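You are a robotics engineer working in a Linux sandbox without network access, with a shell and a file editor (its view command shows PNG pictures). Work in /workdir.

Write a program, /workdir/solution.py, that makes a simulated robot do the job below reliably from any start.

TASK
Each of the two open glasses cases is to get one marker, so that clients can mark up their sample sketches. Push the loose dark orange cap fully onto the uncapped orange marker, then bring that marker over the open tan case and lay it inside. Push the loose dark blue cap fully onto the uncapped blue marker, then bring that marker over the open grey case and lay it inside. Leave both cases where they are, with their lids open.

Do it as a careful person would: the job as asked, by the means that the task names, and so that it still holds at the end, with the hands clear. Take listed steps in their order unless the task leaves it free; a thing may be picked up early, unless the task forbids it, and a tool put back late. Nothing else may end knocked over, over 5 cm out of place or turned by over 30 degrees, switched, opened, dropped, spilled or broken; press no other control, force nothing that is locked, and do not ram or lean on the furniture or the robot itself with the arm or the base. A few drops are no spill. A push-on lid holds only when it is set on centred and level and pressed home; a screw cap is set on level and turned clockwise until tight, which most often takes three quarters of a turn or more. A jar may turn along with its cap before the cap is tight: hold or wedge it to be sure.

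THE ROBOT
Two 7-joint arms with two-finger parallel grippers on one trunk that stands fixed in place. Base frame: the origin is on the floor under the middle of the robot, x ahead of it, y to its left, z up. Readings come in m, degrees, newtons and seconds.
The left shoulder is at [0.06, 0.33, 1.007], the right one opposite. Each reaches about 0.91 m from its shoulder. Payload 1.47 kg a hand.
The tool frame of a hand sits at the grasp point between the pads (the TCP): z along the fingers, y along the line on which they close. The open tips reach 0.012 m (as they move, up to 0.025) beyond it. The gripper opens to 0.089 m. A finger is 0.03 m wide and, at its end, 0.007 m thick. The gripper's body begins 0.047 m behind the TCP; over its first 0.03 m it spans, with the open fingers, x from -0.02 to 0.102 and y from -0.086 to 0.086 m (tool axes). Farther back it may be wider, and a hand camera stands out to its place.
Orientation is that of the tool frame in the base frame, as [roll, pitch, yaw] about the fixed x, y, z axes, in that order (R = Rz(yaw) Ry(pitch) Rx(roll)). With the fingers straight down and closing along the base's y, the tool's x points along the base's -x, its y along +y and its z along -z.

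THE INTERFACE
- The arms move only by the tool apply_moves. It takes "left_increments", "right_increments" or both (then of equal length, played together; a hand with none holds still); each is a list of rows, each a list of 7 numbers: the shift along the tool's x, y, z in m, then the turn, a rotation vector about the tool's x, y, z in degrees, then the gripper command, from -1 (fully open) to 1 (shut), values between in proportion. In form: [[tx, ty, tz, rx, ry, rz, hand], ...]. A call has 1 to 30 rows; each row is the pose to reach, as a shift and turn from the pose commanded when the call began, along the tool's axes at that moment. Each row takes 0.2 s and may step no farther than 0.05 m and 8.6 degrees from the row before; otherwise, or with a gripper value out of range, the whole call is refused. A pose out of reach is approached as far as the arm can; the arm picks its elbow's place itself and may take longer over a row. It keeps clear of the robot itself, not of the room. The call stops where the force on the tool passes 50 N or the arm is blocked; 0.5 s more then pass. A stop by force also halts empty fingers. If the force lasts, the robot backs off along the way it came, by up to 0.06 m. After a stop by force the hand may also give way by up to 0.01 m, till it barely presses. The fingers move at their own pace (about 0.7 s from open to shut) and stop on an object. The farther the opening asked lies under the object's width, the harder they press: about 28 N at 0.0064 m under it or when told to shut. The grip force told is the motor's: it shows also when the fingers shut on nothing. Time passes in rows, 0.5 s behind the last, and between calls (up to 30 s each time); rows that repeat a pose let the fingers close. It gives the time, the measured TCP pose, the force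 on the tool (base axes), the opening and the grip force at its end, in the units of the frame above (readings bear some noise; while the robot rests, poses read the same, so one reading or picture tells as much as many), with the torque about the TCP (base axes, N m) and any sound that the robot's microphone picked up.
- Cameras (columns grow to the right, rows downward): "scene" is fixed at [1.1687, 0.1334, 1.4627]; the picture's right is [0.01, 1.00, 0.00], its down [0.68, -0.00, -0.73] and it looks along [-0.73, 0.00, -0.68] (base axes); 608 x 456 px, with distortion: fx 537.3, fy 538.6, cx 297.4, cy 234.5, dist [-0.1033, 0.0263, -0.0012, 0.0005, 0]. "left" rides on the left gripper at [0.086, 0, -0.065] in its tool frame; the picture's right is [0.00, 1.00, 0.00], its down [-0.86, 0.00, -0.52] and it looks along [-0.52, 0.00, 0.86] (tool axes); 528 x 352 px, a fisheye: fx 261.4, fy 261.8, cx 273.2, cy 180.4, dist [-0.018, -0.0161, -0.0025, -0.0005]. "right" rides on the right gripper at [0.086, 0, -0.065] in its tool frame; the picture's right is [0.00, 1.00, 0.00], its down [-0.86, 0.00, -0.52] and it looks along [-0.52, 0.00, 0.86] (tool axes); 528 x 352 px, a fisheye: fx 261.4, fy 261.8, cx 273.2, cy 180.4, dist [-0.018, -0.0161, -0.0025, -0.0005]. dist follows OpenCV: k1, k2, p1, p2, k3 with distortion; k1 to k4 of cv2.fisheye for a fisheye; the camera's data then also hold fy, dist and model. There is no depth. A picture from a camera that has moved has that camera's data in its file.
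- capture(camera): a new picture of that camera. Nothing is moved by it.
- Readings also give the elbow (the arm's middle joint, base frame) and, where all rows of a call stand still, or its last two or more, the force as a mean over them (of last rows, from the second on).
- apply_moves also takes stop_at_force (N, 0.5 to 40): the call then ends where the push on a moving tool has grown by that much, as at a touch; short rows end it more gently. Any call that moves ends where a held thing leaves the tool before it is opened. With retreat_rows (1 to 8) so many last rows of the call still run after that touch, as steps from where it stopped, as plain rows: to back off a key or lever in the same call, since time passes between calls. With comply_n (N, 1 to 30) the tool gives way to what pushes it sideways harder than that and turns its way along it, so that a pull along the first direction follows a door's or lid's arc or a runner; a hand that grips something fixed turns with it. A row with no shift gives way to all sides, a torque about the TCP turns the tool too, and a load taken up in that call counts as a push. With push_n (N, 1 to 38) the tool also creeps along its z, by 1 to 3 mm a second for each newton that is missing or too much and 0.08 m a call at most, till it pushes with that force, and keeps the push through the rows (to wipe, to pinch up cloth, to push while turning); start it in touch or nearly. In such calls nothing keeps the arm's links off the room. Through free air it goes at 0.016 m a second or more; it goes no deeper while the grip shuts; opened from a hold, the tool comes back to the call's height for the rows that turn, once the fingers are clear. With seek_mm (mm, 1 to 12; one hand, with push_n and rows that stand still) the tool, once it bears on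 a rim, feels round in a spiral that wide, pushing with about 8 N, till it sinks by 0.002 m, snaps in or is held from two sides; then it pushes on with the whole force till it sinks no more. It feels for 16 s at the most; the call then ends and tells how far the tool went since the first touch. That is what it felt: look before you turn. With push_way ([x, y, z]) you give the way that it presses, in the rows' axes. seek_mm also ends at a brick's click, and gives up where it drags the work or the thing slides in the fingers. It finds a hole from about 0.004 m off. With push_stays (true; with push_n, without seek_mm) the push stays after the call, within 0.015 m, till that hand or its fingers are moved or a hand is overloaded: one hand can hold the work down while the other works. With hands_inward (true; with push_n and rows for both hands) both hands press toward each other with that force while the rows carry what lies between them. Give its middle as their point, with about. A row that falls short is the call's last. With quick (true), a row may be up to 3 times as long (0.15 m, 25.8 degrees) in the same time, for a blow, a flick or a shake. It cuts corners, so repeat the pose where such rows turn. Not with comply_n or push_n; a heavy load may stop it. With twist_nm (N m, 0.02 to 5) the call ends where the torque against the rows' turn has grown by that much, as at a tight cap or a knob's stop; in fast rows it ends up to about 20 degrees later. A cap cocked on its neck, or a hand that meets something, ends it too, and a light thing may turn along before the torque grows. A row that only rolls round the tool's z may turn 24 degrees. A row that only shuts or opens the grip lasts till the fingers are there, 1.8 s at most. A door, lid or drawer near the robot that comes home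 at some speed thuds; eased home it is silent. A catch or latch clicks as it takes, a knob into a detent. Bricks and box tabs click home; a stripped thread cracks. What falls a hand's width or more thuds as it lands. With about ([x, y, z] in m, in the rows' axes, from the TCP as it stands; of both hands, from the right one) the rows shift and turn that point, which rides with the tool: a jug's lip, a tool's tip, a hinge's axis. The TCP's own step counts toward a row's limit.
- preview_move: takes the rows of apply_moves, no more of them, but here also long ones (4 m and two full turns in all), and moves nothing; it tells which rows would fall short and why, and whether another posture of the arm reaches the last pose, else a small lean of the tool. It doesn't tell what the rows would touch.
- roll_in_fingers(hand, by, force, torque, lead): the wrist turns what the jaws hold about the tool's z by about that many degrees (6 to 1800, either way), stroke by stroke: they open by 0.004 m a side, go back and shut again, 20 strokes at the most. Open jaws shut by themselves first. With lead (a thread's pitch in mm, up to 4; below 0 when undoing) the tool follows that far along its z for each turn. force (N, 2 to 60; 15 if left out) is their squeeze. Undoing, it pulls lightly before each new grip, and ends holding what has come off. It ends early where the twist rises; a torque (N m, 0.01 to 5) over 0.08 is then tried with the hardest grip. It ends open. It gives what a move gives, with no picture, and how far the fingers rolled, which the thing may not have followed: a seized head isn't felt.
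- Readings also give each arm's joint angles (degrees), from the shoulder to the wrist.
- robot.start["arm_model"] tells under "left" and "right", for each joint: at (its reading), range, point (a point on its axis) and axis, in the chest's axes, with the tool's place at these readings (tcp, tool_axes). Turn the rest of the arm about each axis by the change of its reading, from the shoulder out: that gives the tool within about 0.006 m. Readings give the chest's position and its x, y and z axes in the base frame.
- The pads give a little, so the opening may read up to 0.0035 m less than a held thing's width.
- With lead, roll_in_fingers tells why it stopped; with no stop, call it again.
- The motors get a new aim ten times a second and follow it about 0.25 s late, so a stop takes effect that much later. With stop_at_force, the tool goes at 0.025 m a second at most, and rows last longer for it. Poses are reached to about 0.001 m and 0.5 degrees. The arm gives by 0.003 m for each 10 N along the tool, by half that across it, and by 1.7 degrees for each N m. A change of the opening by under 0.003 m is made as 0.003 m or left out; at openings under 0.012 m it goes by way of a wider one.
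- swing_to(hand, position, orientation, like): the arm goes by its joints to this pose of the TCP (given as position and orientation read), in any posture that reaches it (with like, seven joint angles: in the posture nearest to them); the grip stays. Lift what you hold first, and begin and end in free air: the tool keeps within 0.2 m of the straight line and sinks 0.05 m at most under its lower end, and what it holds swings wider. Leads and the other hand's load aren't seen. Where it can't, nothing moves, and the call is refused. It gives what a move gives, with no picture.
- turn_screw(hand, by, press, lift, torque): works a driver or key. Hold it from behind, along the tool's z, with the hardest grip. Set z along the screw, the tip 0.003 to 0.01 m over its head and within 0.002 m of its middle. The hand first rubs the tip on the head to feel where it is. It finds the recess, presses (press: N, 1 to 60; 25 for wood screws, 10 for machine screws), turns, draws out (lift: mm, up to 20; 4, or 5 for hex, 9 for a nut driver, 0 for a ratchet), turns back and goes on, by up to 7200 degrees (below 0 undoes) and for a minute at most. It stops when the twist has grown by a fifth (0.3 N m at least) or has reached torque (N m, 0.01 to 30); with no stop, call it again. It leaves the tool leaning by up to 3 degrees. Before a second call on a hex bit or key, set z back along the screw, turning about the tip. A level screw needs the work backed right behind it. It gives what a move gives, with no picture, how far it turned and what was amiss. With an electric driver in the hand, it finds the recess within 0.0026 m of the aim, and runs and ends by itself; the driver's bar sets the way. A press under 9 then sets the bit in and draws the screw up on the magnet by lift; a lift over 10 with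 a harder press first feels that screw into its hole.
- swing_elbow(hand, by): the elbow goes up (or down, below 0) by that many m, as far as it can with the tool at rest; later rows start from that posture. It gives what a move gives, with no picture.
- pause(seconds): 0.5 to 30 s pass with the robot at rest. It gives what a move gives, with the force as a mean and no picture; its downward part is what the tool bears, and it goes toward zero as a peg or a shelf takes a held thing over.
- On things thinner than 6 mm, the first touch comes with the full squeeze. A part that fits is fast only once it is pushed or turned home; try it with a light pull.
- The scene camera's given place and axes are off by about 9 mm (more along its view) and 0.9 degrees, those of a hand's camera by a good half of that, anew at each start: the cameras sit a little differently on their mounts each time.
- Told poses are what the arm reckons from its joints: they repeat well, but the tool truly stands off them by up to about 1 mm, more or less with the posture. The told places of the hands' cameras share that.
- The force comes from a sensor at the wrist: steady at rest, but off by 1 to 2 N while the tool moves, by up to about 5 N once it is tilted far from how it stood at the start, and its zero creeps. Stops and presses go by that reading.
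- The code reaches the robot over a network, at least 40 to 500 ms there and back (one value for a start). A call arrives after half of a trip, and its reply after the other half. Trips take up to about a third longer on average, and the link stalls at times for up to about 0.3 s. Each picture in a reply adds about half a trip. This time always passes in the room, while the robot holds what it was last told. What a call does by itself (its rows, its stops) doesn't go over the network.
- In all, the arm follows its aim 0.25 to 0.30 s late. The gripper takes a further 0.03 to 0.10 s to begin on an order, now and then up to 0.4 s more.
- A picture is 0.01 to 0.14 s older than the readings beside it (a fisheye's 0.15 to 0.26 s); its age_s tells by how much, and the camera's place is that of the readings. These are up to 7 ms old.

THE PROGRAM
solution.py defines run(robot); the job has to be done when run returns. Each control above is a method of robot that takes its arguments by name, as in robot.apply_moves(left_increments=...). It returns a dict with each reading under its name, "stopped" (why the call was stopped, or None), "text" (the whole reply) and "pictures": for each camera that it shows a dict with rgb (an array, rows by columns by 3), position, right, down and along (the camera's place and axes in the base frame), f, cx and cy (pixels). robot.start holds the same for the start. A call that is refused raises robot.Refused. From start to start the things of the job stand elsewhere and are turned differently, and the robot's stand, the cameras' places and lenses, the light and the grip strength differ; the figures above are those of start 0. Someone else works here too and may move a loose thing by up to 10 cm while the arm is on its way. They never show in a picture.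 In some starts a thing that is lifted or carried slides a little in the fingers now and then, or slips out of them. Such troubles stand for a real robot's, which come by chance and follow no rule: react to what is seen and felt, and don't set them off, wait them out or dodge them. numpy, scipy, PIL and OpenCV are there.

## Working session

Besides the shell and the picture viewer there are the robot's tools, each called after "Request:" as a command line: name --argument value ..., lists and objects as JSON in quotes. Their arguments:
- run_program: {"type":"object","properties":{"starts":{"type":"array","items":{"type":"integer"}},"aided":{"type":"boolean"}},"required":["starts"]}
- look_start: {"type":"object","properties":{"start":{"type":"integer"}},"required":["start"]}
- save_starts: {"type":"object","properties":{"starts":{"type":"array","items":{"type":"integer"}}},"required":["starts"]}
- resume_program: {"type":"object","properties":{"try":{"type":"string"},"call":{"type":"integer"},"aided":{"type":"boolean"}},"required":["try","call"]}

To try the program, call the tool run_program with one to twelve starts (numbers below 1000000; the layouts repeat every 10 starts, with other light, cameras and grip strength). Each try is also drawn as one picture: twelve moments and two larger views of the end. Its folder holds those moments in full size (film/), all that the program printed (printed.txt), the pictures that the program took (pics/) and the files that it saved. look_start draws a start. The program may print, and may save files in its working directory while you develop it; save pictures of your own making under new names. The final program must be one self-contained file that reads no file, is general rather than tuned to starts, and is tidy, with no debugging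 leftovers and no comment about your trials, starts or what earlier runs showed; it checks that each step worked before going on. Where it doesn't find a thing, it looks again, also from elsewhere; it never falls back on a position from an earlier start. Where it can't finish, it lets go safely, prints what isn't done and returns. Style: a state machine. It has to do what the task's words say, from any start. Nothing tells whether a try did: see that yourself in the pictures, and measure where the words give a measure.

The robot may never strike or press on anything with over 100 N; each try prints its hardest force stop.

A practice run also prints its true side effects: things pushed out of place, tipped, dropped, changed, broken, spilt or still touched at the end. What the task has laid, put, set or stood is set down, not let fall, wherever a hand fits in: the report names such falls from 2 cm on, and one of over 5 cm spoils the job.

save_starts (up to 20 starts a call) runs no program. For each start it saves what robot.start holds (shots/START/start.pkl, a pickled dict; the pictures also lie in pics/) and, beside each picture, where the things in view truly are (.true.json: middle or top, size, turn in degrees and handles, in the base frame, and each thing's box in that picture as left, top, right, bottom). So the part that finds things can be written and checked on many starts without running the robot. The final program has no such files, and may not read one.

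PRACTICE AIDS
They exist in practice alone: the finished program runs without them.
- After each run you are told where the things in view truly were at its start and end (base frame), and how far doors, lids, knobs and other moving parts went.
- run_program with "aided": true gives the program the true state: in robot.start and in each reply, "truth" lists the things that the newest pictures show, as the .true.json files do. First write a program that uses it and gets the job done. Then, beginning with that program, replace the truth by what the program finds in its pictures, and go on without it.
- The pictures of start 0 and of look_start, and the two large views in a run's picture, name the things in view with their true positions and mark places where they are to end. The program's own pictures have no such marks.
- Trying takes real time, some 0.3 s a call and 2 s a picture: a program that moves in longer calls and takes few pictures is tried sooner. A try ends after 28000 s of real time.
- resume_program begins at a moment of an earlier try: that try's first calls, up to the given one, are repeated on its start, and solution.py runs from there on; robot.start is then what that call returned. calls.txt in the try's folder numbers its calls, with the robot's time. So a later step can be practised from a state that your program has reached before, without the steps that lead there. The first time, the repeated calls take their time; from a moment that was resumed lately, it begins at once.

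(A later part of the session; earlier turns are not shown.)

View /workdir/dev/a.png

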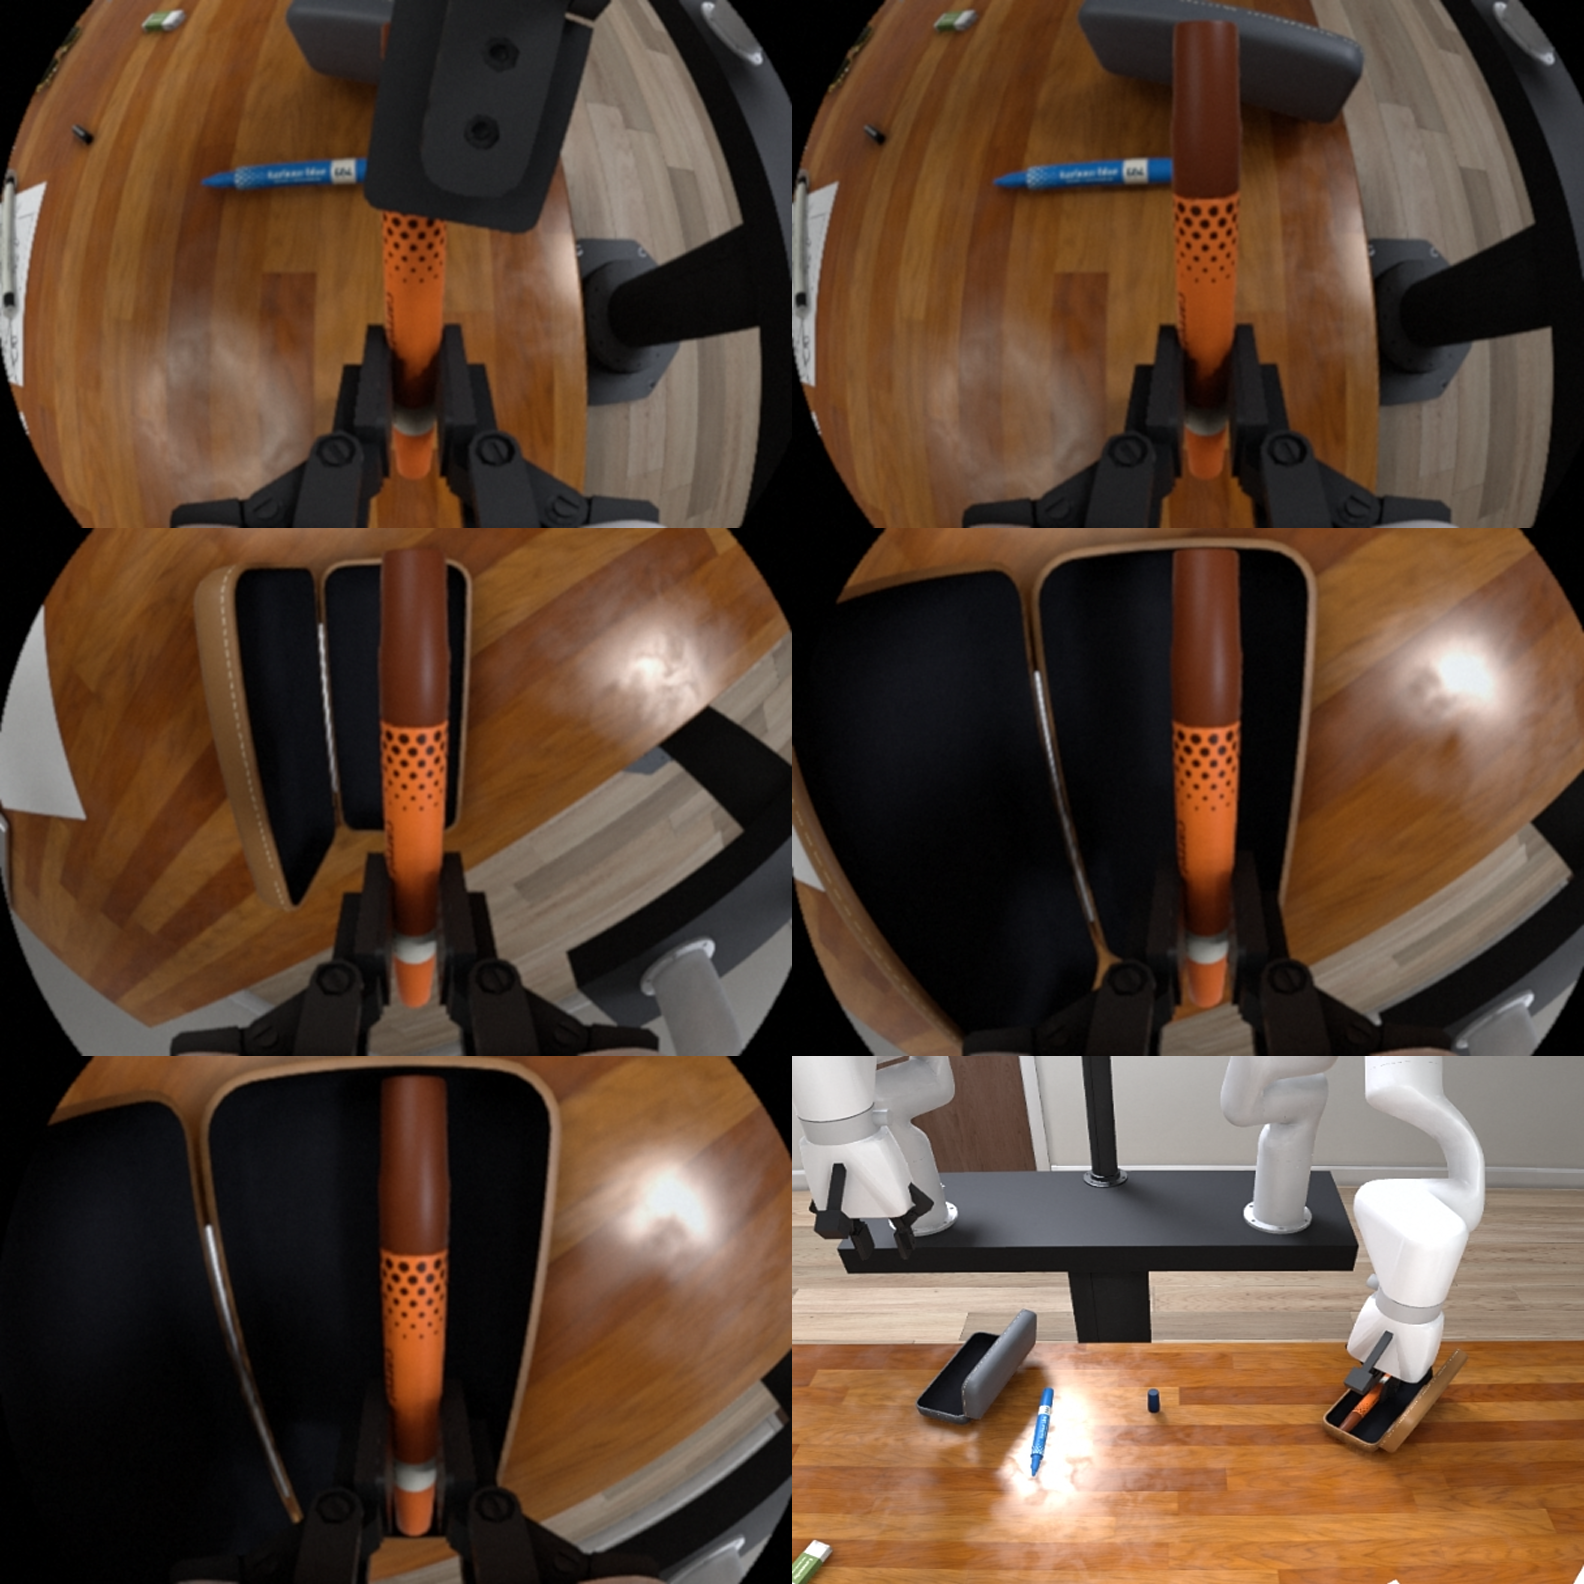

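```bash
mkdir -p /workdir/src; cd /workdir; cat > src/10_geom.py <<'E'
# ---------------------------------------------------------------- geometry

UP = np.array([0.0, 0.0, 1.0])
HANDS = ("left", "right")
OTHER = {"left": "right", "right": "left"}
OUTWARD = {"left": 1.0, "right": -1.0}


def unit(v):
    v = np.asarray(v, float)
    return v / max(np.linalg.norm(v), 1e-12)


def turn(vector):
    """Rotation matrix of a rotation vector given in degrees."""
    return Rotation.from_rotvec(np.asarray(vector, float), degrees=True).as_matrix()


def turn_vector(matrix):
    return Rotation.from_matrix(matrix).as_rotvec(degrees=True)


def pose(position, axes=None):
    matrix = np.eye(4)
    matrix[:3, 3] = position
    if axes is not None:
        matrix[:3, :3] = axes
    return matrix


def inverse(matrix):
    return pose(-matrix[:3, :3].T @ matrix[:3, 3], matrix[:3, :3].T)


def apply(matrix, points):
    return points @ matrix[:3, :3].T + matrix[:3, 3]


def shifted(matrix, shift):
    return pose(matrix[:3, 3] + shift, matrix[:3, :3])


def axes_from(z, x):
    """Axes with the given z, and x as near as possible to the given one."""
    z = unit(z)
    x = np.asarray(x, float) - z * np.dot(x, z)
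    if np.linalg.norm(x) < 1e-6:
        x = np.cross(z, np.eye(3)[np.argmin(abs(z))])
    x = unit(x)
    return np.array([x, np.cross(z, x), z]).T


def heading(degrees):
    return np.array([np.cos(np.radians(degrees)), np.sin(np.radians(degrees)), 0.0])


def bearing(v):
    return np.degrees(np.arctan2(v[1], v[0]))


def angle_between(a, b):
    return np.degrees(np.arctan2(np.linalg.norm(np.cross(a, b)), np.dot(a, b)))


def wrap(degrees):
    return (degrees + 180.0) % 360.0 - 180.0


def hand_axes(yaw, pitch=0.0, roll=0.0):
    """Fingers down, camera toward the heading yaw; pitch swings the fingers that way."""
    return axes_from(-UP, heading(yaw)) @ turn([0, pitch, 0]) @ turn([roll, 0, 0])


def lean_and_yaw(axes):
    """Split a tool orientation into a lean from the vertical and a yaw."""
    lean = unit(np.cross(-UP, axes[:, 2])) * angle_between(-UP, axes[:, 2])
    return lean, bearing(turn(-lean) @ axes[:, 0])


E
cat > src/30_arms.py <<'E'
# ---------------------------------------------------------------- arms

class Arms:
    """The robot's controls in terms of absolute tool poses."""

    def __init__(self, robot):
        self.robot = robot
        self.reading = robot.start
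        self.opening = {hand: robot.start[hand + "_width"] for hand in HANDS}
        self.shoulder, self.roll_sign = {}, {}
        chest = np.array(robot.start["chest position"])
        for hand in HANDS:
            model = robot.start["arm_model"][hand]
            self.shoulder[hand] = chest + model["point"][1]
            self.roll_sign[hand] = -np.sign(np.dot(model["axis"][6], model["tool_axes"][2]))

    def tool(self, hand):
        axes = Rotation.from_euler("xyz", self.reading[hand + "_orientation"], degrees=True)
        return pose(self.reading[hand + "_position"], axes.as_matrix())

    def width(self, hand):
        return self.reading[hand + "_width"]

    def force(self, hand):
        return np.array(self.reading[hand + "_wrist_force"])

    def stretch(self, hand, tool):
        """Distance from the shoulder to the wrist with the tool at this pose."""
        way = self.shoulder[hand] - (tool[:3, 3] - WRIST_BACK * tool[:3, 2])
        along = way @ tool[:3, 2]
        return np.hypot(np.linalg.norm(way - along * tool[:3, 2]) - WRIST_ASIDE, along)

    def wrist_roll(self, hand, tool):
        """About how far the last joint is from the middle of its range."""
        lean, yaw = lean_and_yaw(tool[:3, :3])
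        outward = tool[:3, 3] - WRIST_BACK * tool[:3, 2] - self.shoulder[hand]
        return wrap(yaw - bearing(turn(-lean) @ outward))

    def line(self, hand, start, end, step=0.03, roll_now=None):
        """Poses from start to end, eased, yawing the way that the last joint allows."""
        lean0, yaw0 = lean_and_yaw(start[:3, :3])
        lean1, yaw1 = lean_and_yaw(end[:3, :3])
        roll0 = self.wrist_roll(hand, start)
        if roll_now is not None:
            roll0 = roll_now + wrap(roll0 - roll_now)
        spin = wrap(yaw1 - yaw0)
        if abs(spin) > 20:
            spin += 360 * round((self.wrist_roll(hand, end) - roll0 - spin) / 360)
        shift = end[:3, 3] - start[:3, 3]
        degrees = abs(spin) + np.linalg.norm(lean1 - lean0)
        count = int(max(np.linalg.norm(shift) / step, degrees / 6.2)) + 1
        poses = []
        for k in range(1, count + 1):
            t = k / count - 0.3 * np.sin(2 * np.pi * k / count) / (2 * np.pi)
            axes = turn(lean0 + t * (lean1 - lean0)) @ hand_axes(yaw0 + t * spin)
            poses.append(pose(start[:3, 3] + t * shift, axes))
        return poses

    def path(self, hand, targets, step=0.03):
        """Poses from where the hand is through the targets."""
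        here, poses = self.tool(hand), []
        roll_now = self.roll_sign[hand] * self.reading[hand + "_joint angles"][6]
        for target in targets:
            poses += self.line(hand, here, target, step, roll_now)
            here, roll_now = target, None
        return poses

    def rows(self, hand, poses):
        base = inverse(self.tool(hand))
        grip = float(np.clip(1 - 2 * self.opening[hand] / FULL_OPENING, -1, 1))
        steps = [base @ p for p in poses]
        return [[*map(float, s[:3, 3]), *map(float, turn_vector(s[:3, :3])), grip] for s in steps]

    def play(self, paths, rest=2, **options):
        """Run the hands along their poses; False if a call was stopped."""
        count = max(len(p) for p in paths.values()) + rest
        paths = {hand: p + p[-1:] * (count - len(p)) for hand, p in paths.items()}
        size = int(np.ceil(count / np.ceil(count / 21)))
        for first in range(0, count, size):
            rows = {hand + "_increments": self.rows(hand, p[first:first + size])
                    for hand, p in paths.items()}
            self.reading = self.robot.apply_moves(**rows, **options)
            if self.reading["stopped"]:
                return False
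        return True

    def move(self, hand, *targets, step=0.03, **options):
        return self.play({hand: self.path(hand, targets, step)}, **options)

    def nudge(self, hand, shift, step=0.005, **options):
        return self.move(hand, shifted(self.tool(hand), shift), step=step, **options)

    def trim(self, hand, target):
        """Take out what is left of the error at a pose just reached."""
        for _ in range(2):
            error = inverse(target) @ self.tool(hand)
            if np.linalg.norm(error[:3, 3]) < 0.0005 and np.linalg.norm(turn_vector(error[:3, :3])) < 0.35:
                break
            self.move(hand, target, step=0.005)

    def set_opening(self, hand, opening):
        self.opening[hand] = opening
        self.play({hand: [self.tool(hand)]}, rest=3)

    def rest(self, seconds=0.5):
        self.reading = self.robot.pause(seconds=seconds)

    def can_reach(self, hand, poses):
        """Ask the robot whether the hand can follow these poses from where it is."""
        stride = int(np.ceil(len(poses) / 30))
        rows = self.rows(hand, poses[::-stride][::-1])
        try:
            reply = self.robot.preview_move(**{hand + "_increments": rows})
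        except self.robot.Refused:
            return False
        return "would fall short" not in reply["text"]

    def picture(self, camera):
        return self.robot.capture(camera=camera)["pictures"][camera]


E
cat > dev/head.py <<'E'
import pickle, time
import cv2
import numpy as np
from scipy.spatial.transform import Rotation
FULL_OPENING=0.0887; WRIST_BACK=0.247; WRIST_ASIDE=0.076
np.set_printoptions(precision=4, suppress=True, linewidth=200)
E
cat > dev/e4.py <<'E'
def run(robot):
    a=Arms(robot); log=[]
    def snap(c,tag):
        r=robot.capture(camera=c)
        log.append(dict(cam=c,tag=tag,pic=r['pictures'][c],T={h:a.tool(h) for h in HANDS},w={h:a.width(h) for h in HANDS},truth=r.get('truth')))
    for c in ('left','right','scene'):
        log.append(dict(cam=c,tag='start',pic=robot.start['pictures'][c],T={h:a.tool(h) for h in HANDS},w={h:a.width(h) for h in HANDS},truth=robot.start.get('truth')))
    V=[(0.56,0.22,0.97,-90,0),(0.53,0.21,1.0,-10,28),(0.62,0.14,0.92,10,0)]
    for k,(x,y,z,yaw,pitch) in enumerate(V):
        P={h:a.path(h,[pose([x,y*OUTWARD[h],z],hand_axes(yaw*OUTWARD[h],pitch))]) for h in HANDS}
        ok=a.play(P,rest=3)
        print(k,ok,a.reading['stopped'],[(np.round(a.tool(h)[:3,3]-P[h][-1][:3,3],4),round(a.wrist_roll(h,a.tool(h))),a.reading[h+'_joint angles'][6]) for h in HANDS])
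        for h in HANDS: snap(h,'v%d'%k)
    snap('scene','end')
    pickle.dump(log,open('log.pkl','wb'))
E
cat dev/head.py src/10_geom.py src/30_arms.py dev/e4.py > solution.py
```

```text
(no output)
```

Request:
run_program --starts '[2,8]' --aided true

```text
start 2: the program ran to its end; ended at 13 s after 10 calls; force stops 0; side effects: none; picture: runs/005_start2/film.png
truly, at the start (base frame, m): carrot orange marker middle [0.695, -0.03, 0.758], turned -90.0 degrees; tan case top [0.492, 0.247, 0.752], turned -62.0 degrees; harbour blue marker middle [0.625, -0.08, 0.758], turned -90.0 degrees; grey case top [0.669, -0.182, 0.752], turned -20.0 degrees; tan case lid middle [0.546, 0.276, 0.808], turned to 100.0 degrees (shut 0.0, open 100.0); grey case lid middle [0.689, -0.125, 0.808], turned to 100.0 degrees (shut 0.0, open 100.0); tan glasses case middle [0.492, 0.247, 0.761], turned -62.0 degrees; grey glasses case middle [0.669, -0.182, 0.761], turned -20.0 degrees; harbour blue marker cap middle [0.58, 0.06, 0.769], turned -90.0 degrees; carrot orange marker cap middle [0.68, 0.05, 0.769], turned -90.0 degrees; eraser middle [0.83, -0.31, 0.756], turned -20.0 degrees; black felt pen cap middle [0.886, -0.162, 0.757], turned -120.0 degrees; caliper slide middle [0.827, -0.417, 0.753], slid to 0.0 (shut 0.0, open 0.15)
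truly, at the end (base frame, m): carrot orange marker middle [0.695, -0.03, 0.758], turned -90.0 degrees; tan case top [0.492, 0.247, 0.752], turned -62.0 degrees; harbour blue marker middle [0.625, -0.08, 0.758], turned -90.0 degrees; grey case top [0.669, -0.182, 0.752], turned -20.0 degrees; grey case lid middle [0.689, -0.125, 0.808], turned to 100.0 degrees (shut 0.0, open 100.0); harbour blue marker cap middle [0.58, 0.06, 0.769], turned -90.0 degrees; grey glasses case middle [0.669, -0.182, 0.761], turned -20.0 degrees; carrot orange marker cap middle [0.68, 0.05, 0.769], turned -90.0 degrees; tan case lid middle [0.546, 0.276, 0.808], turned to 100.0 degrees (shut 0.0, open 100.0); tan glasses case middle [0.492, 0.247, 0.761], turned -62.0 degrees; black felt pen cap middle [0.886, -0.162, 0.757], turned -120.0 degrees; eraser middle [0.83, -0.31, 0.756], turned -20.0 degrees; caliper slide middle [0.827, -0.417, 0.753], slid to 0.0 (shut 0.0, open 0.15); caliper middle [0.824, -0.484, 0.752], turned -90.0 degrees; ruler roller middle [1.005, -0.058, 0.759], turned to 0.1 degrees (shut 0.0, open 360.0); rolling ruler middle [1.023, -0.048, 0.76], turned -61.0 degrees
truly, parts that move: tan case lid turns from 0 (shut) to 100 (open) degrees: 100 at the start, 100 to 100 on the way, 100 at the end; grey case lid turns from 0 (shut) to 100 (open) degrees: 100 at the start, 100 to 100 on the way, 100 at the end; caliper slide slides from 0 (shut) to 150 (open) mm: 0 at the start, 0 to 0 on the way, 0 at the end; ruler roller turns from 0 (shut) to 360 (open) degrees: 0.1 at the start, 0.1 to 0.1 on the way, 0.1 at the end
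0 True None [(array([ 0.0001, -0.0001, -0.0002]), -78, -61.3), (array([0.    , 0.0005, 0.0005]), 78, -73.9)]
1 True None [(array([-0.0001,  0.0003,  0.    ]), 5, -27.5), (array([ 0.0001, -0.0005, -0.0007]), -5, -5.9)]
2 True None [(array([-0.0008, -0.0001, -0.0002]), 29, 5.3), (array([ 0.    ,  0.0001, -0.0003]), -29, 41.1)]

start 8: the program ran to its end; ended at 12 s after 10 calls; force stops 0; side effects: none; picture: runs/005_start8/film.png
truly, at the start (base frame, m): carrot orange marker middle [0.595, -0.03, 0.758], turned -90.0 degrees; tan case top [0.423, 0.247, 0.752], turned 53.0 degrees; harbour blue marker middle [0.525, -0.08, 0.758], turned -90.0 degrees; grey case top [0.421, -0.281, 0.752], turned -102.0 degrees; grey case lid middle [0.481, -0.293, 0.808], turned to 100.0 degrees (shut 0.0, open 100.0); tan case lid middle [0.374, 0.283, 0.808], turned to 100.0 degrees (shut 0.0, open 100.0); tan glasses case middle [0.423, 0.247, 0.761], turned 53.0 degrees; carrot orange marker cap middle [0.58, 0.05, 0.769], turned -90.0 degrees; harbour blue marker cap middle [0.48, 0.06, 0.769], turned -90.0 degrees; grey glasses case middle [0.421, -0.281, 0.761], turned -102.0 degrees; eraser middle [0.73, -0.31, 0.756], turned -20.0 degrees; black felt pen middle [0.931, 0.184, 0.755], turned -49.0 degrees; sunglasses sketch middle [0.918, 0.286, 0.75], its own corners [[0.744, 0.318, 0.75], [0.843, 0.126, 0.75], [1.091, 0.254, 0.75], [0.992, 0.446, 0.75]], 100% lying open
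truly, at the end (base frame, m): carrot orange marker middle [0.595, -0.03, 0.758], turned -90.0 degrees; tan case top [0.423, 0.247, 0.752], turned 53.0 degrees; harbour blue marker middle [0.525, -0.08, 0.758], turned -90.0 degrees; grey case top [0.421, -0.281, 0.752], turned -102.0 degrees; carrot orange marker cap middle [0.58, 0.05, 0.769], turned -90.0 degrees; harbour blue marker cap middle [0.48, 0.06, 0.769], turned -90.0 degrees; grey case lid middle [0.481, -0.293, 0.808], turned to 100.0 degrees (shut 0.0, open 100.0); black felt pen cap middle [0.786, -0.162, 0.757], turned -120.0 degrees; eraser middle [0.73, -0.31, 0.756], turned -20.0 degrees; tan glasses case middle [0.423, 0.247, 0.761], turned 53.0 degrees; grey glasses case middle [0.421, -0.281, 0.761], turned -102.0 degrees; tan case lid middle [0.374, 0.283, 0.808], turned to 100.0 degrees (shut 0.0, open 100.0); ruler roller middle [0.905, -0.058, 0.759], turned to 0.1 degrees (shut 0.0, open 360.0); caliper slide middle [0.727, -0.417, 0.753], slid to 0.0 (shut 0.0, open 0.15); rolling ruler middle [0.923, -0.048, 0.76], turned -61.0 degrees; black felt pen middle [0.931, 0.184, 0.755], turned -49.0 degrees
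truly, parts that move: grey case lid turns from 0 (shut) to 100 (open) degrees: 100 at the start, 100 to 100 on the way, 100 at the end; tan case lid turns from 0 (shut) to 100 (open) degrees: 100 at the start, 100 to 100 on the way, 100 at the end; caliper slide slides from 0 (shut) to 150 (open) mm: 0 at the start, 0 to 0 on the way, 0 at the end; ruler roller turns from 0 (shut) to 360 (open) degrees: 0.1 at the start, 0.1 to 0.1 on the way, 0.1 at the end
0 True None [(array([ 0.    , -0.0001,  0.0001]), -77, -63.7), (array([ 0.    ,  0.0004, -0.0001]), 78, -89.1)]
1 True None [(array([ 0.0003, -0.0001, -0.0001]), 5, -25.0), (array([-0.0001,  0.0002, -0.0003]), -5, 27.6)]
2 True None [(array([-0.0002, -0.0001,  0.    ]), 29, 6.5), (array([ 0.0006, -0.0005,  0.0005]), -29, 12.6)]
```

```bash
cd /workdir; python3 -c "
import pickle,cv2,numpy as np
rows=[]
for s in (2,8):
  L=pickle.load(open(f'runs/005_start{s}/log.pkl','rb'))
  for h in ('left','right'):
    rows.append(np.hstack([l['pic']['rgb'][...,::-1] for l in L if l['cam']==h and l['tag']!='start']))
cv2.imwrite('dev/a.png',np.vstack(rows))
"
```

```text
(no output)
```

View /workdir/dev/a.png

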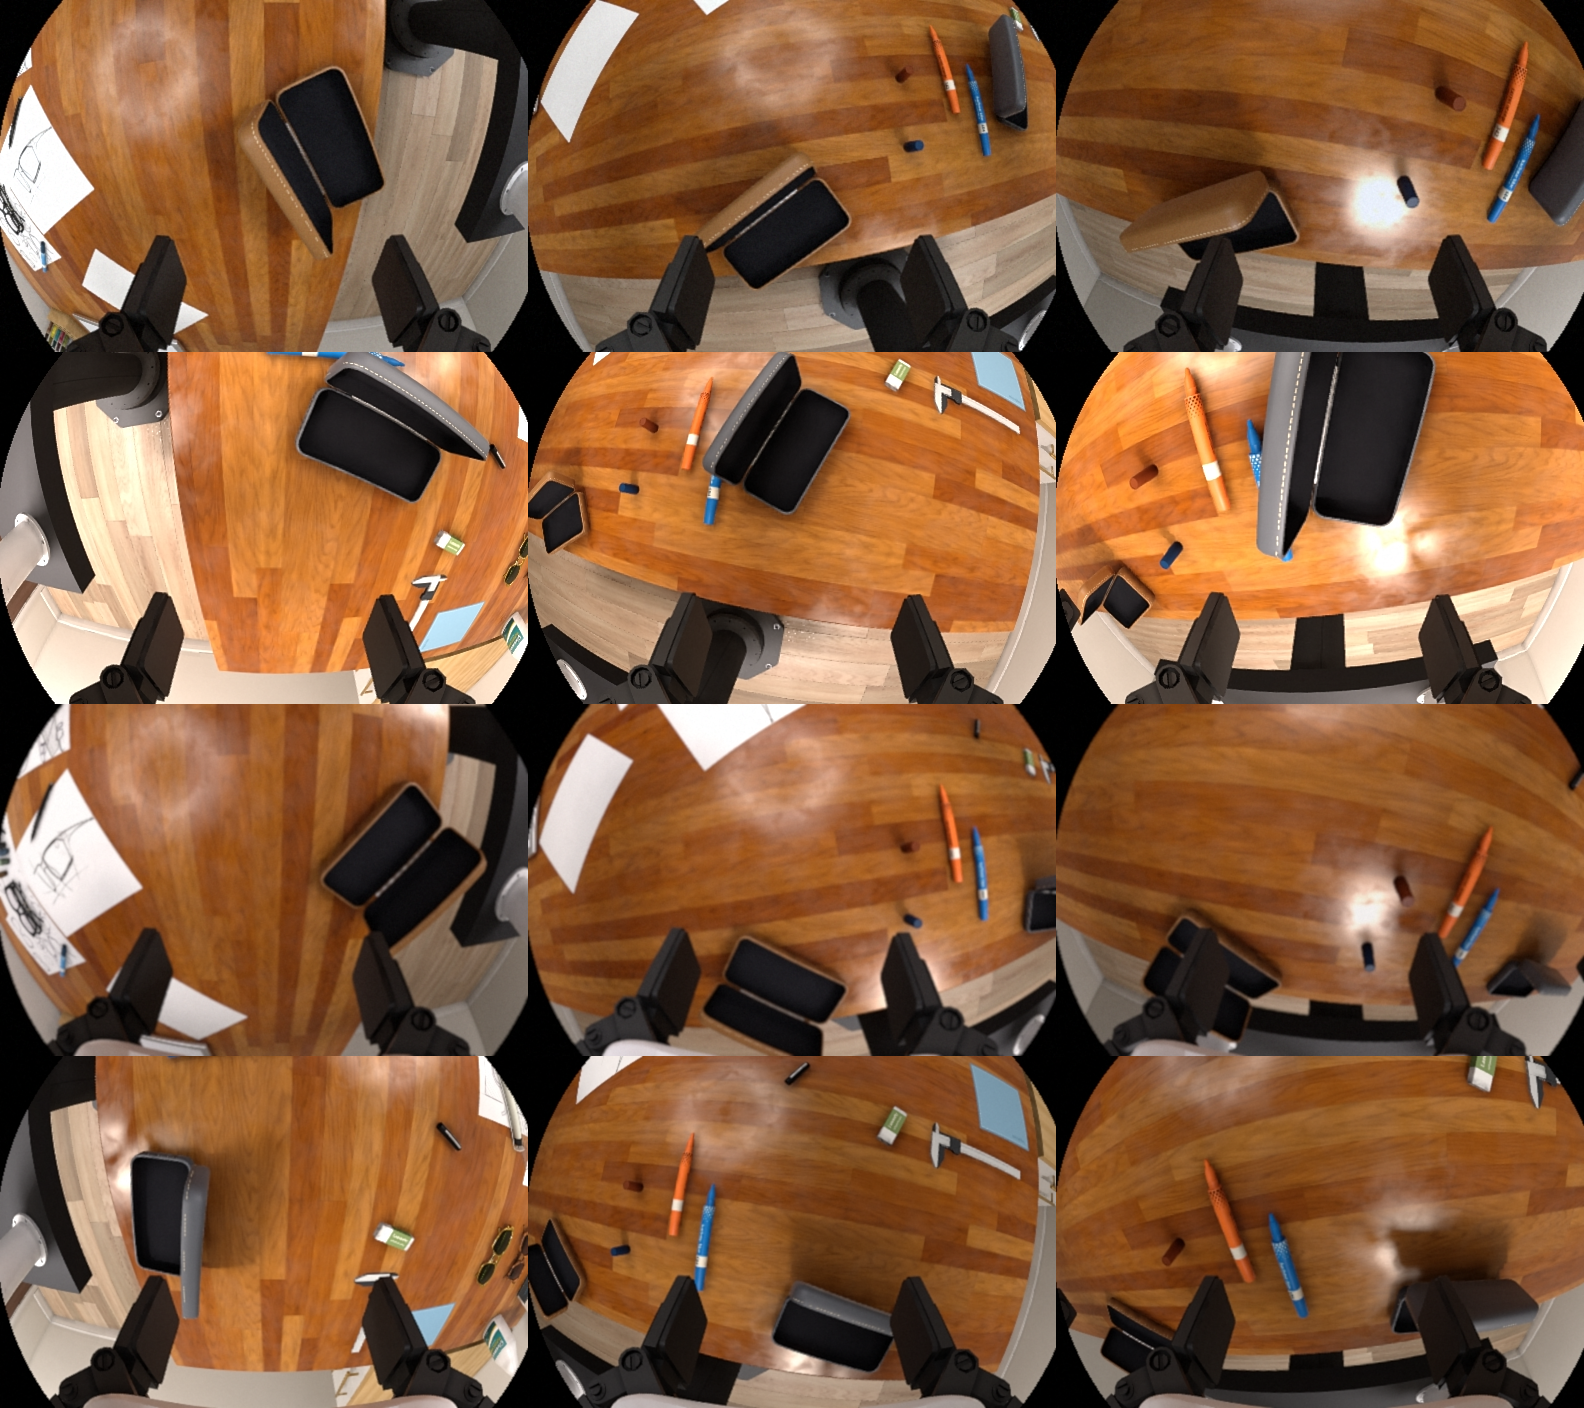

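```bash
cd /workdir; sed -n 37,42p runs/003_start0/calls.txt; cat > dev/e5.py <<'E'
def run(robot):
    a=Arms(robot); a.opening={h:0.0 for h in HANDS}
    M,C='left','right'
    t=unit([0,-1,1]); e1=np.array([1.,0,0]); e2=np.cross(t,e1)
    a.rest(); T0=a.tool(C); TM0=a.tool(M); F0=a.force(C)-a.force(M); keys=set(a.reading)
    def rep(tag):
        ex={k:v for k,v in a.reading.items() if k not in keys and 'allow' not in k}; st=a.reading['stopped']
        a.rest()
        F=(a.force(C)-a.force(M)-F0)/2; d=(a.tool(C)[:3,3]-T0[:3,3])-(a.tool(M)[:3,3]-TM0[:3,3])
        print(tag,'depth %.1f'%(-d@t*1000-10),'lat %.1f %.1f'%(d@e1*1000,d@e2*1000),'F %.1f %.1f %.1f'%(F@t,F@e1,F@e2),ex,st and st[:20])
    for off in ([0.002,0],[0,0.002],[0.0035,0],[0,-0.0035],[0.005,0]):
        o=off[0]*e1+off[1]*e2
        a.move(C,shifted(T0,o)); a.trim(C,shifted(T0,o))
        a.move(C,shifted(T0,o-t*0.037),step=0.003,stop_at_force=5); rep(off)
        a.move(C,shifted(T0,o),step=0.005)
    a.move(C,T0); a.trim(C,T0)
    a.move(C,shifted(T0,-t*0.045),step=0.003,stop_at_force=5); rep('in')
    a.nudge(C,-t*0.004); rep('+4')
    for k in range(5): a.nudge(C,t*0.003); rep('-3')
    a.move(C,shifted(T0,-t*0.045),step=0.003,stop_at_force=5); rep('in')
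    for k in range(9): a.nudge(C,-t*0.005,step=0.003); rep('+5')
    for k in range(7): a.nudge(C,t*0.006,step=0.003); rep('-6')
    for k in range(12): a.nudge(C,t*0.003,step=0.003); rep('-3')
E
cat dev/head.py src/10_geom.py src/30_arms.py dev/e5.py > solution.py
```

```text
37 66.7 s pause
38 67.0 s capture
39 67.5 s capture
40 67.9 s capture
41 71.2 s apply_moves
42 72.5 s pause
```

Request:
resume_program --try "003_start0" --call 40

```text
start 0: the program ran to its end; ended at 239 s after 106 calls; force stops 0; side effects: marker orange/cap tipped; marker orange is still touched; marker orange/cap is still touched; picture: runs/006_start0/film.png
truly, at the start (base frame, m): carrot orange marker middle [0.695, 0.02, 0.758], turned -90.0 degrees; tan case top [0.58, 0.4, 0.752], turned -40.0 degrees; harbour blue marker middle [0.625, -0.03, 0.758], turned -90.0 degrees; grey case top [0.524, -0.138, 0.752], turned -18.0 degrees; grey case lid middle [0.543, -0.08, 0.808], turned to 100.0 degrees (shut 0.0, open 100.0); harbour blue marker cap middle [0.58, 0.11, 0.769], turned -90.0 degrees; grey glasses case middle [0.524, -0.138, 0.761], turned -18.0 degrees; tan glasses case middle [0.58, 0.4, 0.761], turned -40.0 degrees; tan case lid middle [0.619, 0.447, 0.808], turned to 100.0 degrees (shut 0.0, open 100.0); carrot orange marker cap middle [0.68, 0.1, 0.769], turned -90.0 degrees
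truly, at the end (base frame, m): carrot orange marker middle [0.554, 0.099, 0.856], turned -179.0 degrees; tan case top [0.58, 0.4, 0.752], turned -40.0 degrees; harbour blue marker middle [0.625, -0.03, 0.758], turned -90.0 degrees; grey case top [0.524, -0.138, 0.752], turned -18.0 degrees; carrot orange marker cap middle [0.552, 0.003, 0.945], turned -130.0 degrees; harbour blue marker cap middle [0.58, 0.11, 0.769], turned -90.0 degrees; grey case lid middle [0.543, -0.08, 0.808], turned to 100.0 degrees (shut 0.0, open 100.0); grey glasses case middle [0.524, -0.138, 0.761], turned -18.0 degrees; tan glasses case middle [0.58, 0.4, 0.761], turned -40.0 degrees; tan case lid middle [0.619, 0.447, 0.808], turned to 100.0 degrees (shut 0.0, open 100.0); black felt pen cap middle [0.886, -0.112, 0.757], turned -120.0 degrees; eraser middle [0.83, -0.26, 0.756], turned -20.0 degrees
truly, parts that move: grey case lid turns from 0 (shut) to 100 (open) degrees: 100 at the start, 100 to 100 on the way, 100 at the end; tan case lid turns from 0 (shut) to 100 (open) degrees: 100 at the start, 100 to 100 on the way, 100 at the end; ruler roller turns from 0 (shut) to 360 (open) degrees: 0.1 at the start, 0.1 to 0.1 on the way, 0.1 at the end; caliper slide slides from 0 (shut) to 150 (open) mm: 0 at the start, 0 to 0 on the way, 0 at the end
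ng as the tool got"} stopped in row 12 (r
[0.005, 0] depth 8.2 lat 2.3 -2.3 F -0.1 -0.4 0.1 {'stopped in row 13 (right hand)': "the force on the tool changed by as much as was asked; the commanded pose now lies on the row's line, as far along as the tool got"} stopped in row 13 (r
in depth 9.2 lat -2.9 -2.8 F 0.1 0.5 0.7 {'stopped in row 14 (right hand)': "the force on the tool changed by as much as was asked; the commanded pose now lies on the row's line, as far along as the tool got"} stopped in row 14 (r
+4 depth 9.1 lat -2.7 -3.7 F 4.8 -0.7 1.1 {} None
-3 depth 8.7 lat -2.7 -3.3 F 2.4 0.7 0.7 {} None
-3 depth 6.8 lat -3.2 -2.8 F -0.4 0.7 0.6 {} None
-3 depth 3.6 lat -3.1 -2.9 F 0.3 0.6 0.3 {} None
-3 depth 0.8 lat -3.1 -2.9 F 0.0 0.2 -0.2 {} None
-3 depth -1.7 lat -3.4 -3.0 F 0.0 -0.0 -0.2 {} None
in depth 9.1 lat -2.9 -3.4 F 0.4 0.9 0.5 {'stopped in row 7 (right hand)': "the force on the tool changed by as much as was asked; the commanded pose now lies on the row's line, as far along as the tool got"} stopped in row 7 (ri
+5 depth 9.4 lat -2.0 -4.0 F 4.3 0.3 0.8 {} None
+5 depth 9.4 lat -1.9 -4.5 F 7.8 -0.5 1.2 {} None
+5 depth 9.6 lat -1.5 -4.7 F 11.2 -0.8 0.9 {} None
+5 depth 9.7 lat -1.2 -4.9 F 14.8 -1.7 1.3 {} None
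+5 depth 9.9 lat -0.7 -5.9 F 18.3 -2.1 1.7 {} None
+5 depth 10.3 lat 0.2 -6.0 F 21.9 -3.1 1.7 {} None
+5 depth 10.2 lat 0.9 -6.2 F 24.7 -3.4 1.6 {} None
+5 depth 11.9 lat 1.4 -8.1 F 27.6 -3.9 1.6 {} None
+5 depth 44.1 lat -1.1 -3.2 F 8.2 0.8 1.3 {'heard': 'snap'} None
-6 depth 44.1 lat -1.2 -2.6 F 4.0 1.9 0.7 {} None
-6 depth 44.2 lat -1.1 -2.5 F -0.4 3.6 0.5 {} None
-6 depth 43.9 lat -1.5 -2.1 F -4.2 4.3 0.7 {} None
-6 depth 43.6 lat -2.2 -2.0 F -8.5 5.7 -0.0 {} None
-6 depth 24.3 lat -3.5 -4.0 F -0.1 1.5 -0.7 {'heard': 'pop'} None
-6 depth 18.4 lat -4.1 -4.2 F 0.1 0.0 -0.1 {} None
-6 depth 12.3 lat -4.5 -4.2 F -0.1 -0.1 -0.1 {} None
-3 depth 9.3 lat -4.6 -4.2 F -0.1 0.1 -0.1 {} None
-3 depth 6.5 lat -4.4 -4.2 F 0.1 -0.0 -0.3 {} None
-3 depth 3.5 lat -4.5 -4.3 F 0.2 0.2 -0.1 {} None
-3 depth 0.9 lat -4.6 -4.2 F 0.2 0.1 0.0 {} None
-3 depth -2.4 lat -3.7 -3.8 F 0.2 0.0 0.1 {} None
-3 depth -5.1 lat -3.8 -3.7 F 0.2 0.1 -0.0 {} None
-3 depth -7.9 lat -3.8 -3.8 F 0.1 0.1 -0.1 {} None
-3 depth -10.8 lat -3.9 -4.0 F 0.1 0.1 0.0 {} None
-3 depth -14.0 lat -4.2 -4.0 F -0.0 0.2 -0.0 {} None
-3 depth -16.9 lat -4.1 -4.1 F 0.1 0.3 -0.1 {} None
-3 depth -20.3 lat -4.4 -4.2 F 0.0 0.2 -0.1 {} None
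-3 depth -23.4 lat -4.2 -3.8 F 0.1 0.2 -0.1 {} None
```

```bash
cd /workdir; cat runs/006_start0/printed.txt | head -30 | cut -c1-150
```

```text
[0.002, 0] depth 8.4 lat 1.6 -0.4 F 0.0 0.2 -0.0 {'stopped in row 10 (right hand)': "the force on the tool changed by as much as was asked; the comman
[0, 0.002] depth 23.2 lat -0.7 1.1 F -0.0 -0.1 -0.2 {} None
[0.0035, 0] depth 8.2 lat 1.5 -1.7 F -0.1 -0.0 0.0 {'stopped in row 11 (right hand)': "the force on the tool changed by as much as was asked; the comm
[0, -0.0035] depth 9.0 lat -1.1 -4.5 F -0.1 0.8 0.6 {'stopped in row 12 (right hand)': "the force on the tool changed by as much as was asked; the com
[0.005, 0] depth 8.2 lat 2.3 -2.3 F -0.1 -0.4 0.1 {'stopped in row 13 (right hand)': "the force on the tool changed by as much as was asked; the comma
in depth 9.2 lat -2.9 -2.8 F 0.1 0.5 0.7 {'stopped in row 14 (right hand)': "the force on the tool changed by as much as was asked; the commanded pose
+4 depth 9.1 lat -2.7 -3.7 F 4.8 -0.7 1.1 {} None
-3 depth 8.7 lat -2.7 -3.3 F 2.4 0.7 0.7 {} None
-3 depth 6.8 lat -3.2 -2.8 F -0.4 0.7 0.6 {} None
-3 depth 3.6 lat -3.1 -2.9 F 0.3 0.6 0.3 {} None
-3 depth 0.8 lat -3.1 -2.9 F 0.0 0.2 -0.2 {} None
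-3 depth -1.7 lat -3.4 -3.0 F 0.0 -0.0 -0.2 {} None
in depth 9.1 lat -2.9 -3.4 F 0.4 0.9 0.5 {'stopped in row 7 (right hand)': "the force on the tool changed by as much as was asked; the commanded pose 
+5 depth 9.4 lat -2.0 -4.0 F 4.3 0.3 0.8 {} None
+5 depth 9.4 lat -1.9 -4.5 F 7.8 -0.5 1.2 {} None
+5 depth 9.6 lat -1.5 -4.7 F 11.2 -0.8 0.9 {} None
+5 depth 9.7 lat -1.2 -4.9 F 14.8 -1.7 1.3 {} None
+5 depth 9.9 lat -0.7 -5.9 F 18.3 -2.1 1.7 {} None
+5 depth 10.3 lat 0.2 -6.0 F 21.9 -3.1 1.7 {} None
+5 depth 10.2 lat 0.9 -6.2 F 24.7 -3.4 1.6 {} None
+5 depth 11.9 lat 1.4 -8.1 F 27.6 -3.9 1.6 {} None
+5 depth 44.1 lat -1.1 -3.2 F 8.2 0.8 1.3 {'heard': 'snap'} None
-6 depth 44.1 lat -1.2 -2.6 F 4.0 1.9 0.7 {} None
-6 depth 44.2 lat -1.1 -2.5 F -0.4 3.6 0.5 {} None
-6 depth 43.9 lat -1.5 -2.1 F -4.2 4.3 0.7 {} None
-6 depth 43.6 lat -2.2 -2.0 F -8.5 5.7 -0.0 {} None
-6 depth 24.3 lat -3.5 -4.0 F -0.1 1.5 -0.7 {'heard': 'pop'} None
-6 depth 18.4 lat -4.1 -4.2 F 0.1 0.0 -0.1 {} None
-6 depth 12.3 lat -4.5 -4.2 F -0.1 -0.1 -0.1 {} None
-3 depth 9.3 lat -4.6 -4.2 F -0.1 0.1 -0.1 {} None
```

```bash
cd /workdir; cat > dev/e6.py <<'E'
def run(robot):
    a=Arms(robot); a.opening={h:0.0 for h in HANDS}
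    M,C='left','right'
    a.rest(); t=unit([0,-1,1]); e1=np.array([1.,0,0]); e2=np.cross(t,e1)
    T0=a.tool(C); TM0=a.tool(M); F0=a.force(C)-a.force(M); keys=set(a.reading)
    P=np.array([0.55,0.03,0.92]); pm=apply(inverse(TM0),P); pc=apply(inverse(T0),P+t*0.01)
    def rep(tag):
        ex={k[:30]:str(v)[:130] for k,v in a.reading.items() if k not in keys and 'allow' not in k and 'stopped in' not in k}; st=a.reading['stopped']; tm=a.reading['clock']
        a.rest()
        F=(a.force(C)-a.force(M)-F0)/2; d=apply(a.tool(C),pc)-apply(a.tool(M),pm)
        print(tm,tag,'depth %.1f'%(-d@t*1000),'lat %.1f %.1f'%(d@e1*1000,d@e2*1000),'F %.1f %.1f %.1f'%(F@t,F@e1,F@e2),ex,st and st[:100])
    def aim(o,depth):
        return shifted(a.tool(M)@inverse(TM0)@T0,o-t*(0.01+depth))
    for off in ([0.002,0],[0,0.003],[-0.003,0],[0.002,-0.002],[0,0]):
        o=off[0]*e1+off[1]*e2
        a.move(C,aim(o,-0.004)); a.trim(C,aim(o,-0.004))
        a.move(C,aim(o,0.025),step=0.003,stop_at_force=3); rep(off)
        way=[float(v) for v in -t@a.tool(C)[:3,:3]]
        a.play({C:[a.tool(C)]},rest=2,push_n=9,seek_mm=4,push_way=way); rep('seek')
        if off==[0,0]: break
        a.nudge(C,t*0.015,step=0.003); rep('back')
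        a.nudge(C,t*0.03,step=0.005)
    a.play({C:[a.tool(C)]},rest=15,push_n=20,push_way=way); rep('push')
    a.nudge(C,t*0.01,step=0.003); rep('back')
E
cat dev/head.py src/10_geom.py src/30_arms.py dev/e6.py > solution.py
```

```text
(no output)
```

Request:
resume_program --try "003_start0" --call 40

```text
start 0: the program ran to its end; ended at 217 s after 48 calls; force stops 0; side effects: marker orange/cap tipped; marker orange is still touched; marker orange/cap is still touched; picture: runs/007_start0/film.png
truly, at the start (base frame, m): carrot orange marker middle [0.695, 0.02, 0.758], turned -90.0 degrees; tan case top [0.58, 0.4, 0.752], turned -40.0 degrees; harbour blue marker middle [0.625, -0.03, 0.758], turned -90.0 degrees; grey case top [0.524, -0.138, 0.752], turned -18.0 degrees; grey case lid middle [0.543, -0.08, 0.808], turned to 100.0 degrees (shut 0.0, open 100.0); harbour blue marker cap middle [0.58, 0.11, 0.769], turned -90.0 degrees; grey glasses case middle [0.524, -0.138, 0.761], turned -18.0 degrees; tan glasses case middle [0.58, 0.4, 0.761], turned -40.0 degrees; tan case lid middle [0.619, 0.447, 0.808], turned to 100.0 degrees (shut 0.0, open 100.0); carrot orange marker cap middle [0.68, 0.1, 0.769], turned -90.0 degrees
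truly, at the end (base frame, m): carrot orange marker middle [0.557, 0.108, 0.855], turned -177.0 degrees; tan case top [0.58, 0.4, 0.752], turned -40.0 degrees; harbour blue marker middle [0.625, -0.03, 0.758], turned -90.0 degrees; carrot orange marker cap middle [0.561, 0.043, 0.91], turned -131.0 degrees; harbour blue marker cap middle [0.58, 0.11, 0.769], turned -90.0 degrees; grey case lid middle [0.543, -0.08, 0.808], turned to 100.0 degrees (shut 0.0, open 100.0); grey glasses case middle [0.524, -0.138, 0.761], turned -18.0 degrees; tan glasses case middle [0.58, 0.4, 0.761], turned -40.0 degrees; tan case lid middle [0.619, 0.447, 0.808], turned to 100.0 degrees (shut 0.0, open 100.0); black felt pen cap middle [0.886, -0.112, 0.757], turned -120.0 degrees; eraser middle [0.83, -0.26, 0.756], turned -20.0 degrees
truly, parts that move: grey case lid turns from 0 (shut) to 100 (open) degrees: 100 at the start, 100 to 100 on the way, 100 at the end; tan case lid turns from 0 (shut) to 100 (open) degrees: 100 at the start, 100 to 100 on the way, 100 at the end
76.5 [0.002, 0] depth 14.4 lat 0.2 0.9 F -0.1 -0.0 0.2 {} stopped in row 9 (right hand): the force on the tool changed by as much as was asked; the commanded 
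96.3 seek depth 29.5 lat -0.2 1.6 F 8.1 -1.5 -1.9 {'the right tool went since the ': '[0.0008, 0.0033, 0.0008]'} None
100.1 back depth 27.7 lat -0.2 1.6 F -1.4 1.3 -4.6 {} None
111.5 [0, 0.003] depth 23.7 lat -0.6 4.1 F -0.0 -0.2 0.1 {} stopped in row 12 (right hand): the force on the tool changed by as much as was asked; the commanded
130.7 seek depth 29.1 lat -0.2 4.8 F 8.2 -2.6 -1.5 {'the right tool went since the ': '[0.0022, 0.0039, 0.0002]'} None
134.6 back depth 26.5 lat 0.1 5.0 F -1.4 -1.9 -3.9 {} None
141.6 [-0.003, 0] depth -0.2 lat -4.1 0.5 F 0.2 -0.2 -0.2 {} stopped in row 5 (right hand): the force on the tool changed by as much as was asked; the commanded 
146.1 seek depth 8.1 lat -4.7 -1.0 F 0.2 -0.3 0.0 {'the right tool went since the ': '[0.0001, 0.0079, -0.0071]'} stopped in row 3 (right hand): it sank and bears again, or is held from two sides; the commanded pos
149.8 back depth -6.8 lat -4.5 -1.0 F 0.2 -0.0 -0.0 {} None
160.5 [0.002, -0.002] depth 8.4 lat 1.4 -1.8 F 0.0 0.2 -0.1 {} stopped in row 7 (right hand): the force on the tool changed by as much as was asked; the commanded 
176.2 seek depth 23.1 lat 1.1 -7.8 F 0.2 -0.1 -0.4 {'the right tool went since the ': '[0.0001, 0.0084, -0.0167]'} stopped in row 3 (right hand): it sank and bears again, or is held from two sides; the commanded pos
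179.9 back depth 8.0 lat 1.6 -7.7 F 0.1 -0.2 0.1 {} None
187.5 [0, 0] depth 9.0 lat -0.4 -2.0 F 0.3 0.2 -0.7 {} stopped in row 7 (right hand): the force on the tool changed by as much as was asked; the commanded 
206.5 seek depth 9.2 lat -1.0 -1.3 F 8.3 -1.1 -3.0 {'the right tool went since the ': '[0.0008, 0.004, -0.0009]'} None
211.8 push depth 9.1 lat -0.7 -1.6 F 19.2 -3.0 -2.8 {} None
215.2 back depth 8.8 lat -0.6 -1.7 F 12.5 -1.4 -2.8 {} None
```

```bash
cd /workdir; cat runs/007_start0/printed.txt | head -8 | cut -c1-330
```

```text
76.5 [0.002, 0] depth 14.4 lat 0.2 0.9 F -0.1 -0.0 0.2 {} stopped in row 9 (right hand): the force on the tool changed by as much as was asked; the commanded 
96.3 seek depth 29.5 lat -0.2 1.6 F 8.1 -1.5 -1.9 {'the right tool went since the ': '[0.0008, 0.0033, 0.0008]'} None
100.1 back depth 27.7 lat -0.2 1.6 F -1.4 1.3 -4.6 {} None
111.5 [0, 0.003] depth 23.7 lat -0.6 4.1 F -0.0 -0.2 0.1 {} stopped in row 12 (right hand): the force on the tool changed by as much as was asked; the commanded
130.7 seek depth 29.1 lat -0.2 4.8 F 8.2 -2.6 -1.5 {'the right tool went since the ': '[0.0022, 0.0039, 0.0002]'} None
134.6 back depth 26.5 lat 0.1 5.0 F -1.4 -1.9 -3.9 {} None
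141.6 [-0.003, 0] depth -0.2 lat -4.1 0.5 F 0.2 -0.2 -0.2 {} stopped in row 5 (right hand): the force on the tool changed by as much as was asked; the commanded 
146.1 seek depth 8.1 lat -4.7 -1.0 F 0.2 -0.3 0.0 {'the right tool went since the ': '[0.0001, 0.0079, -0.0071]'} stopped in row 3 (right hand): it sank and bears again, or is held from two sides; the commanded pos
```

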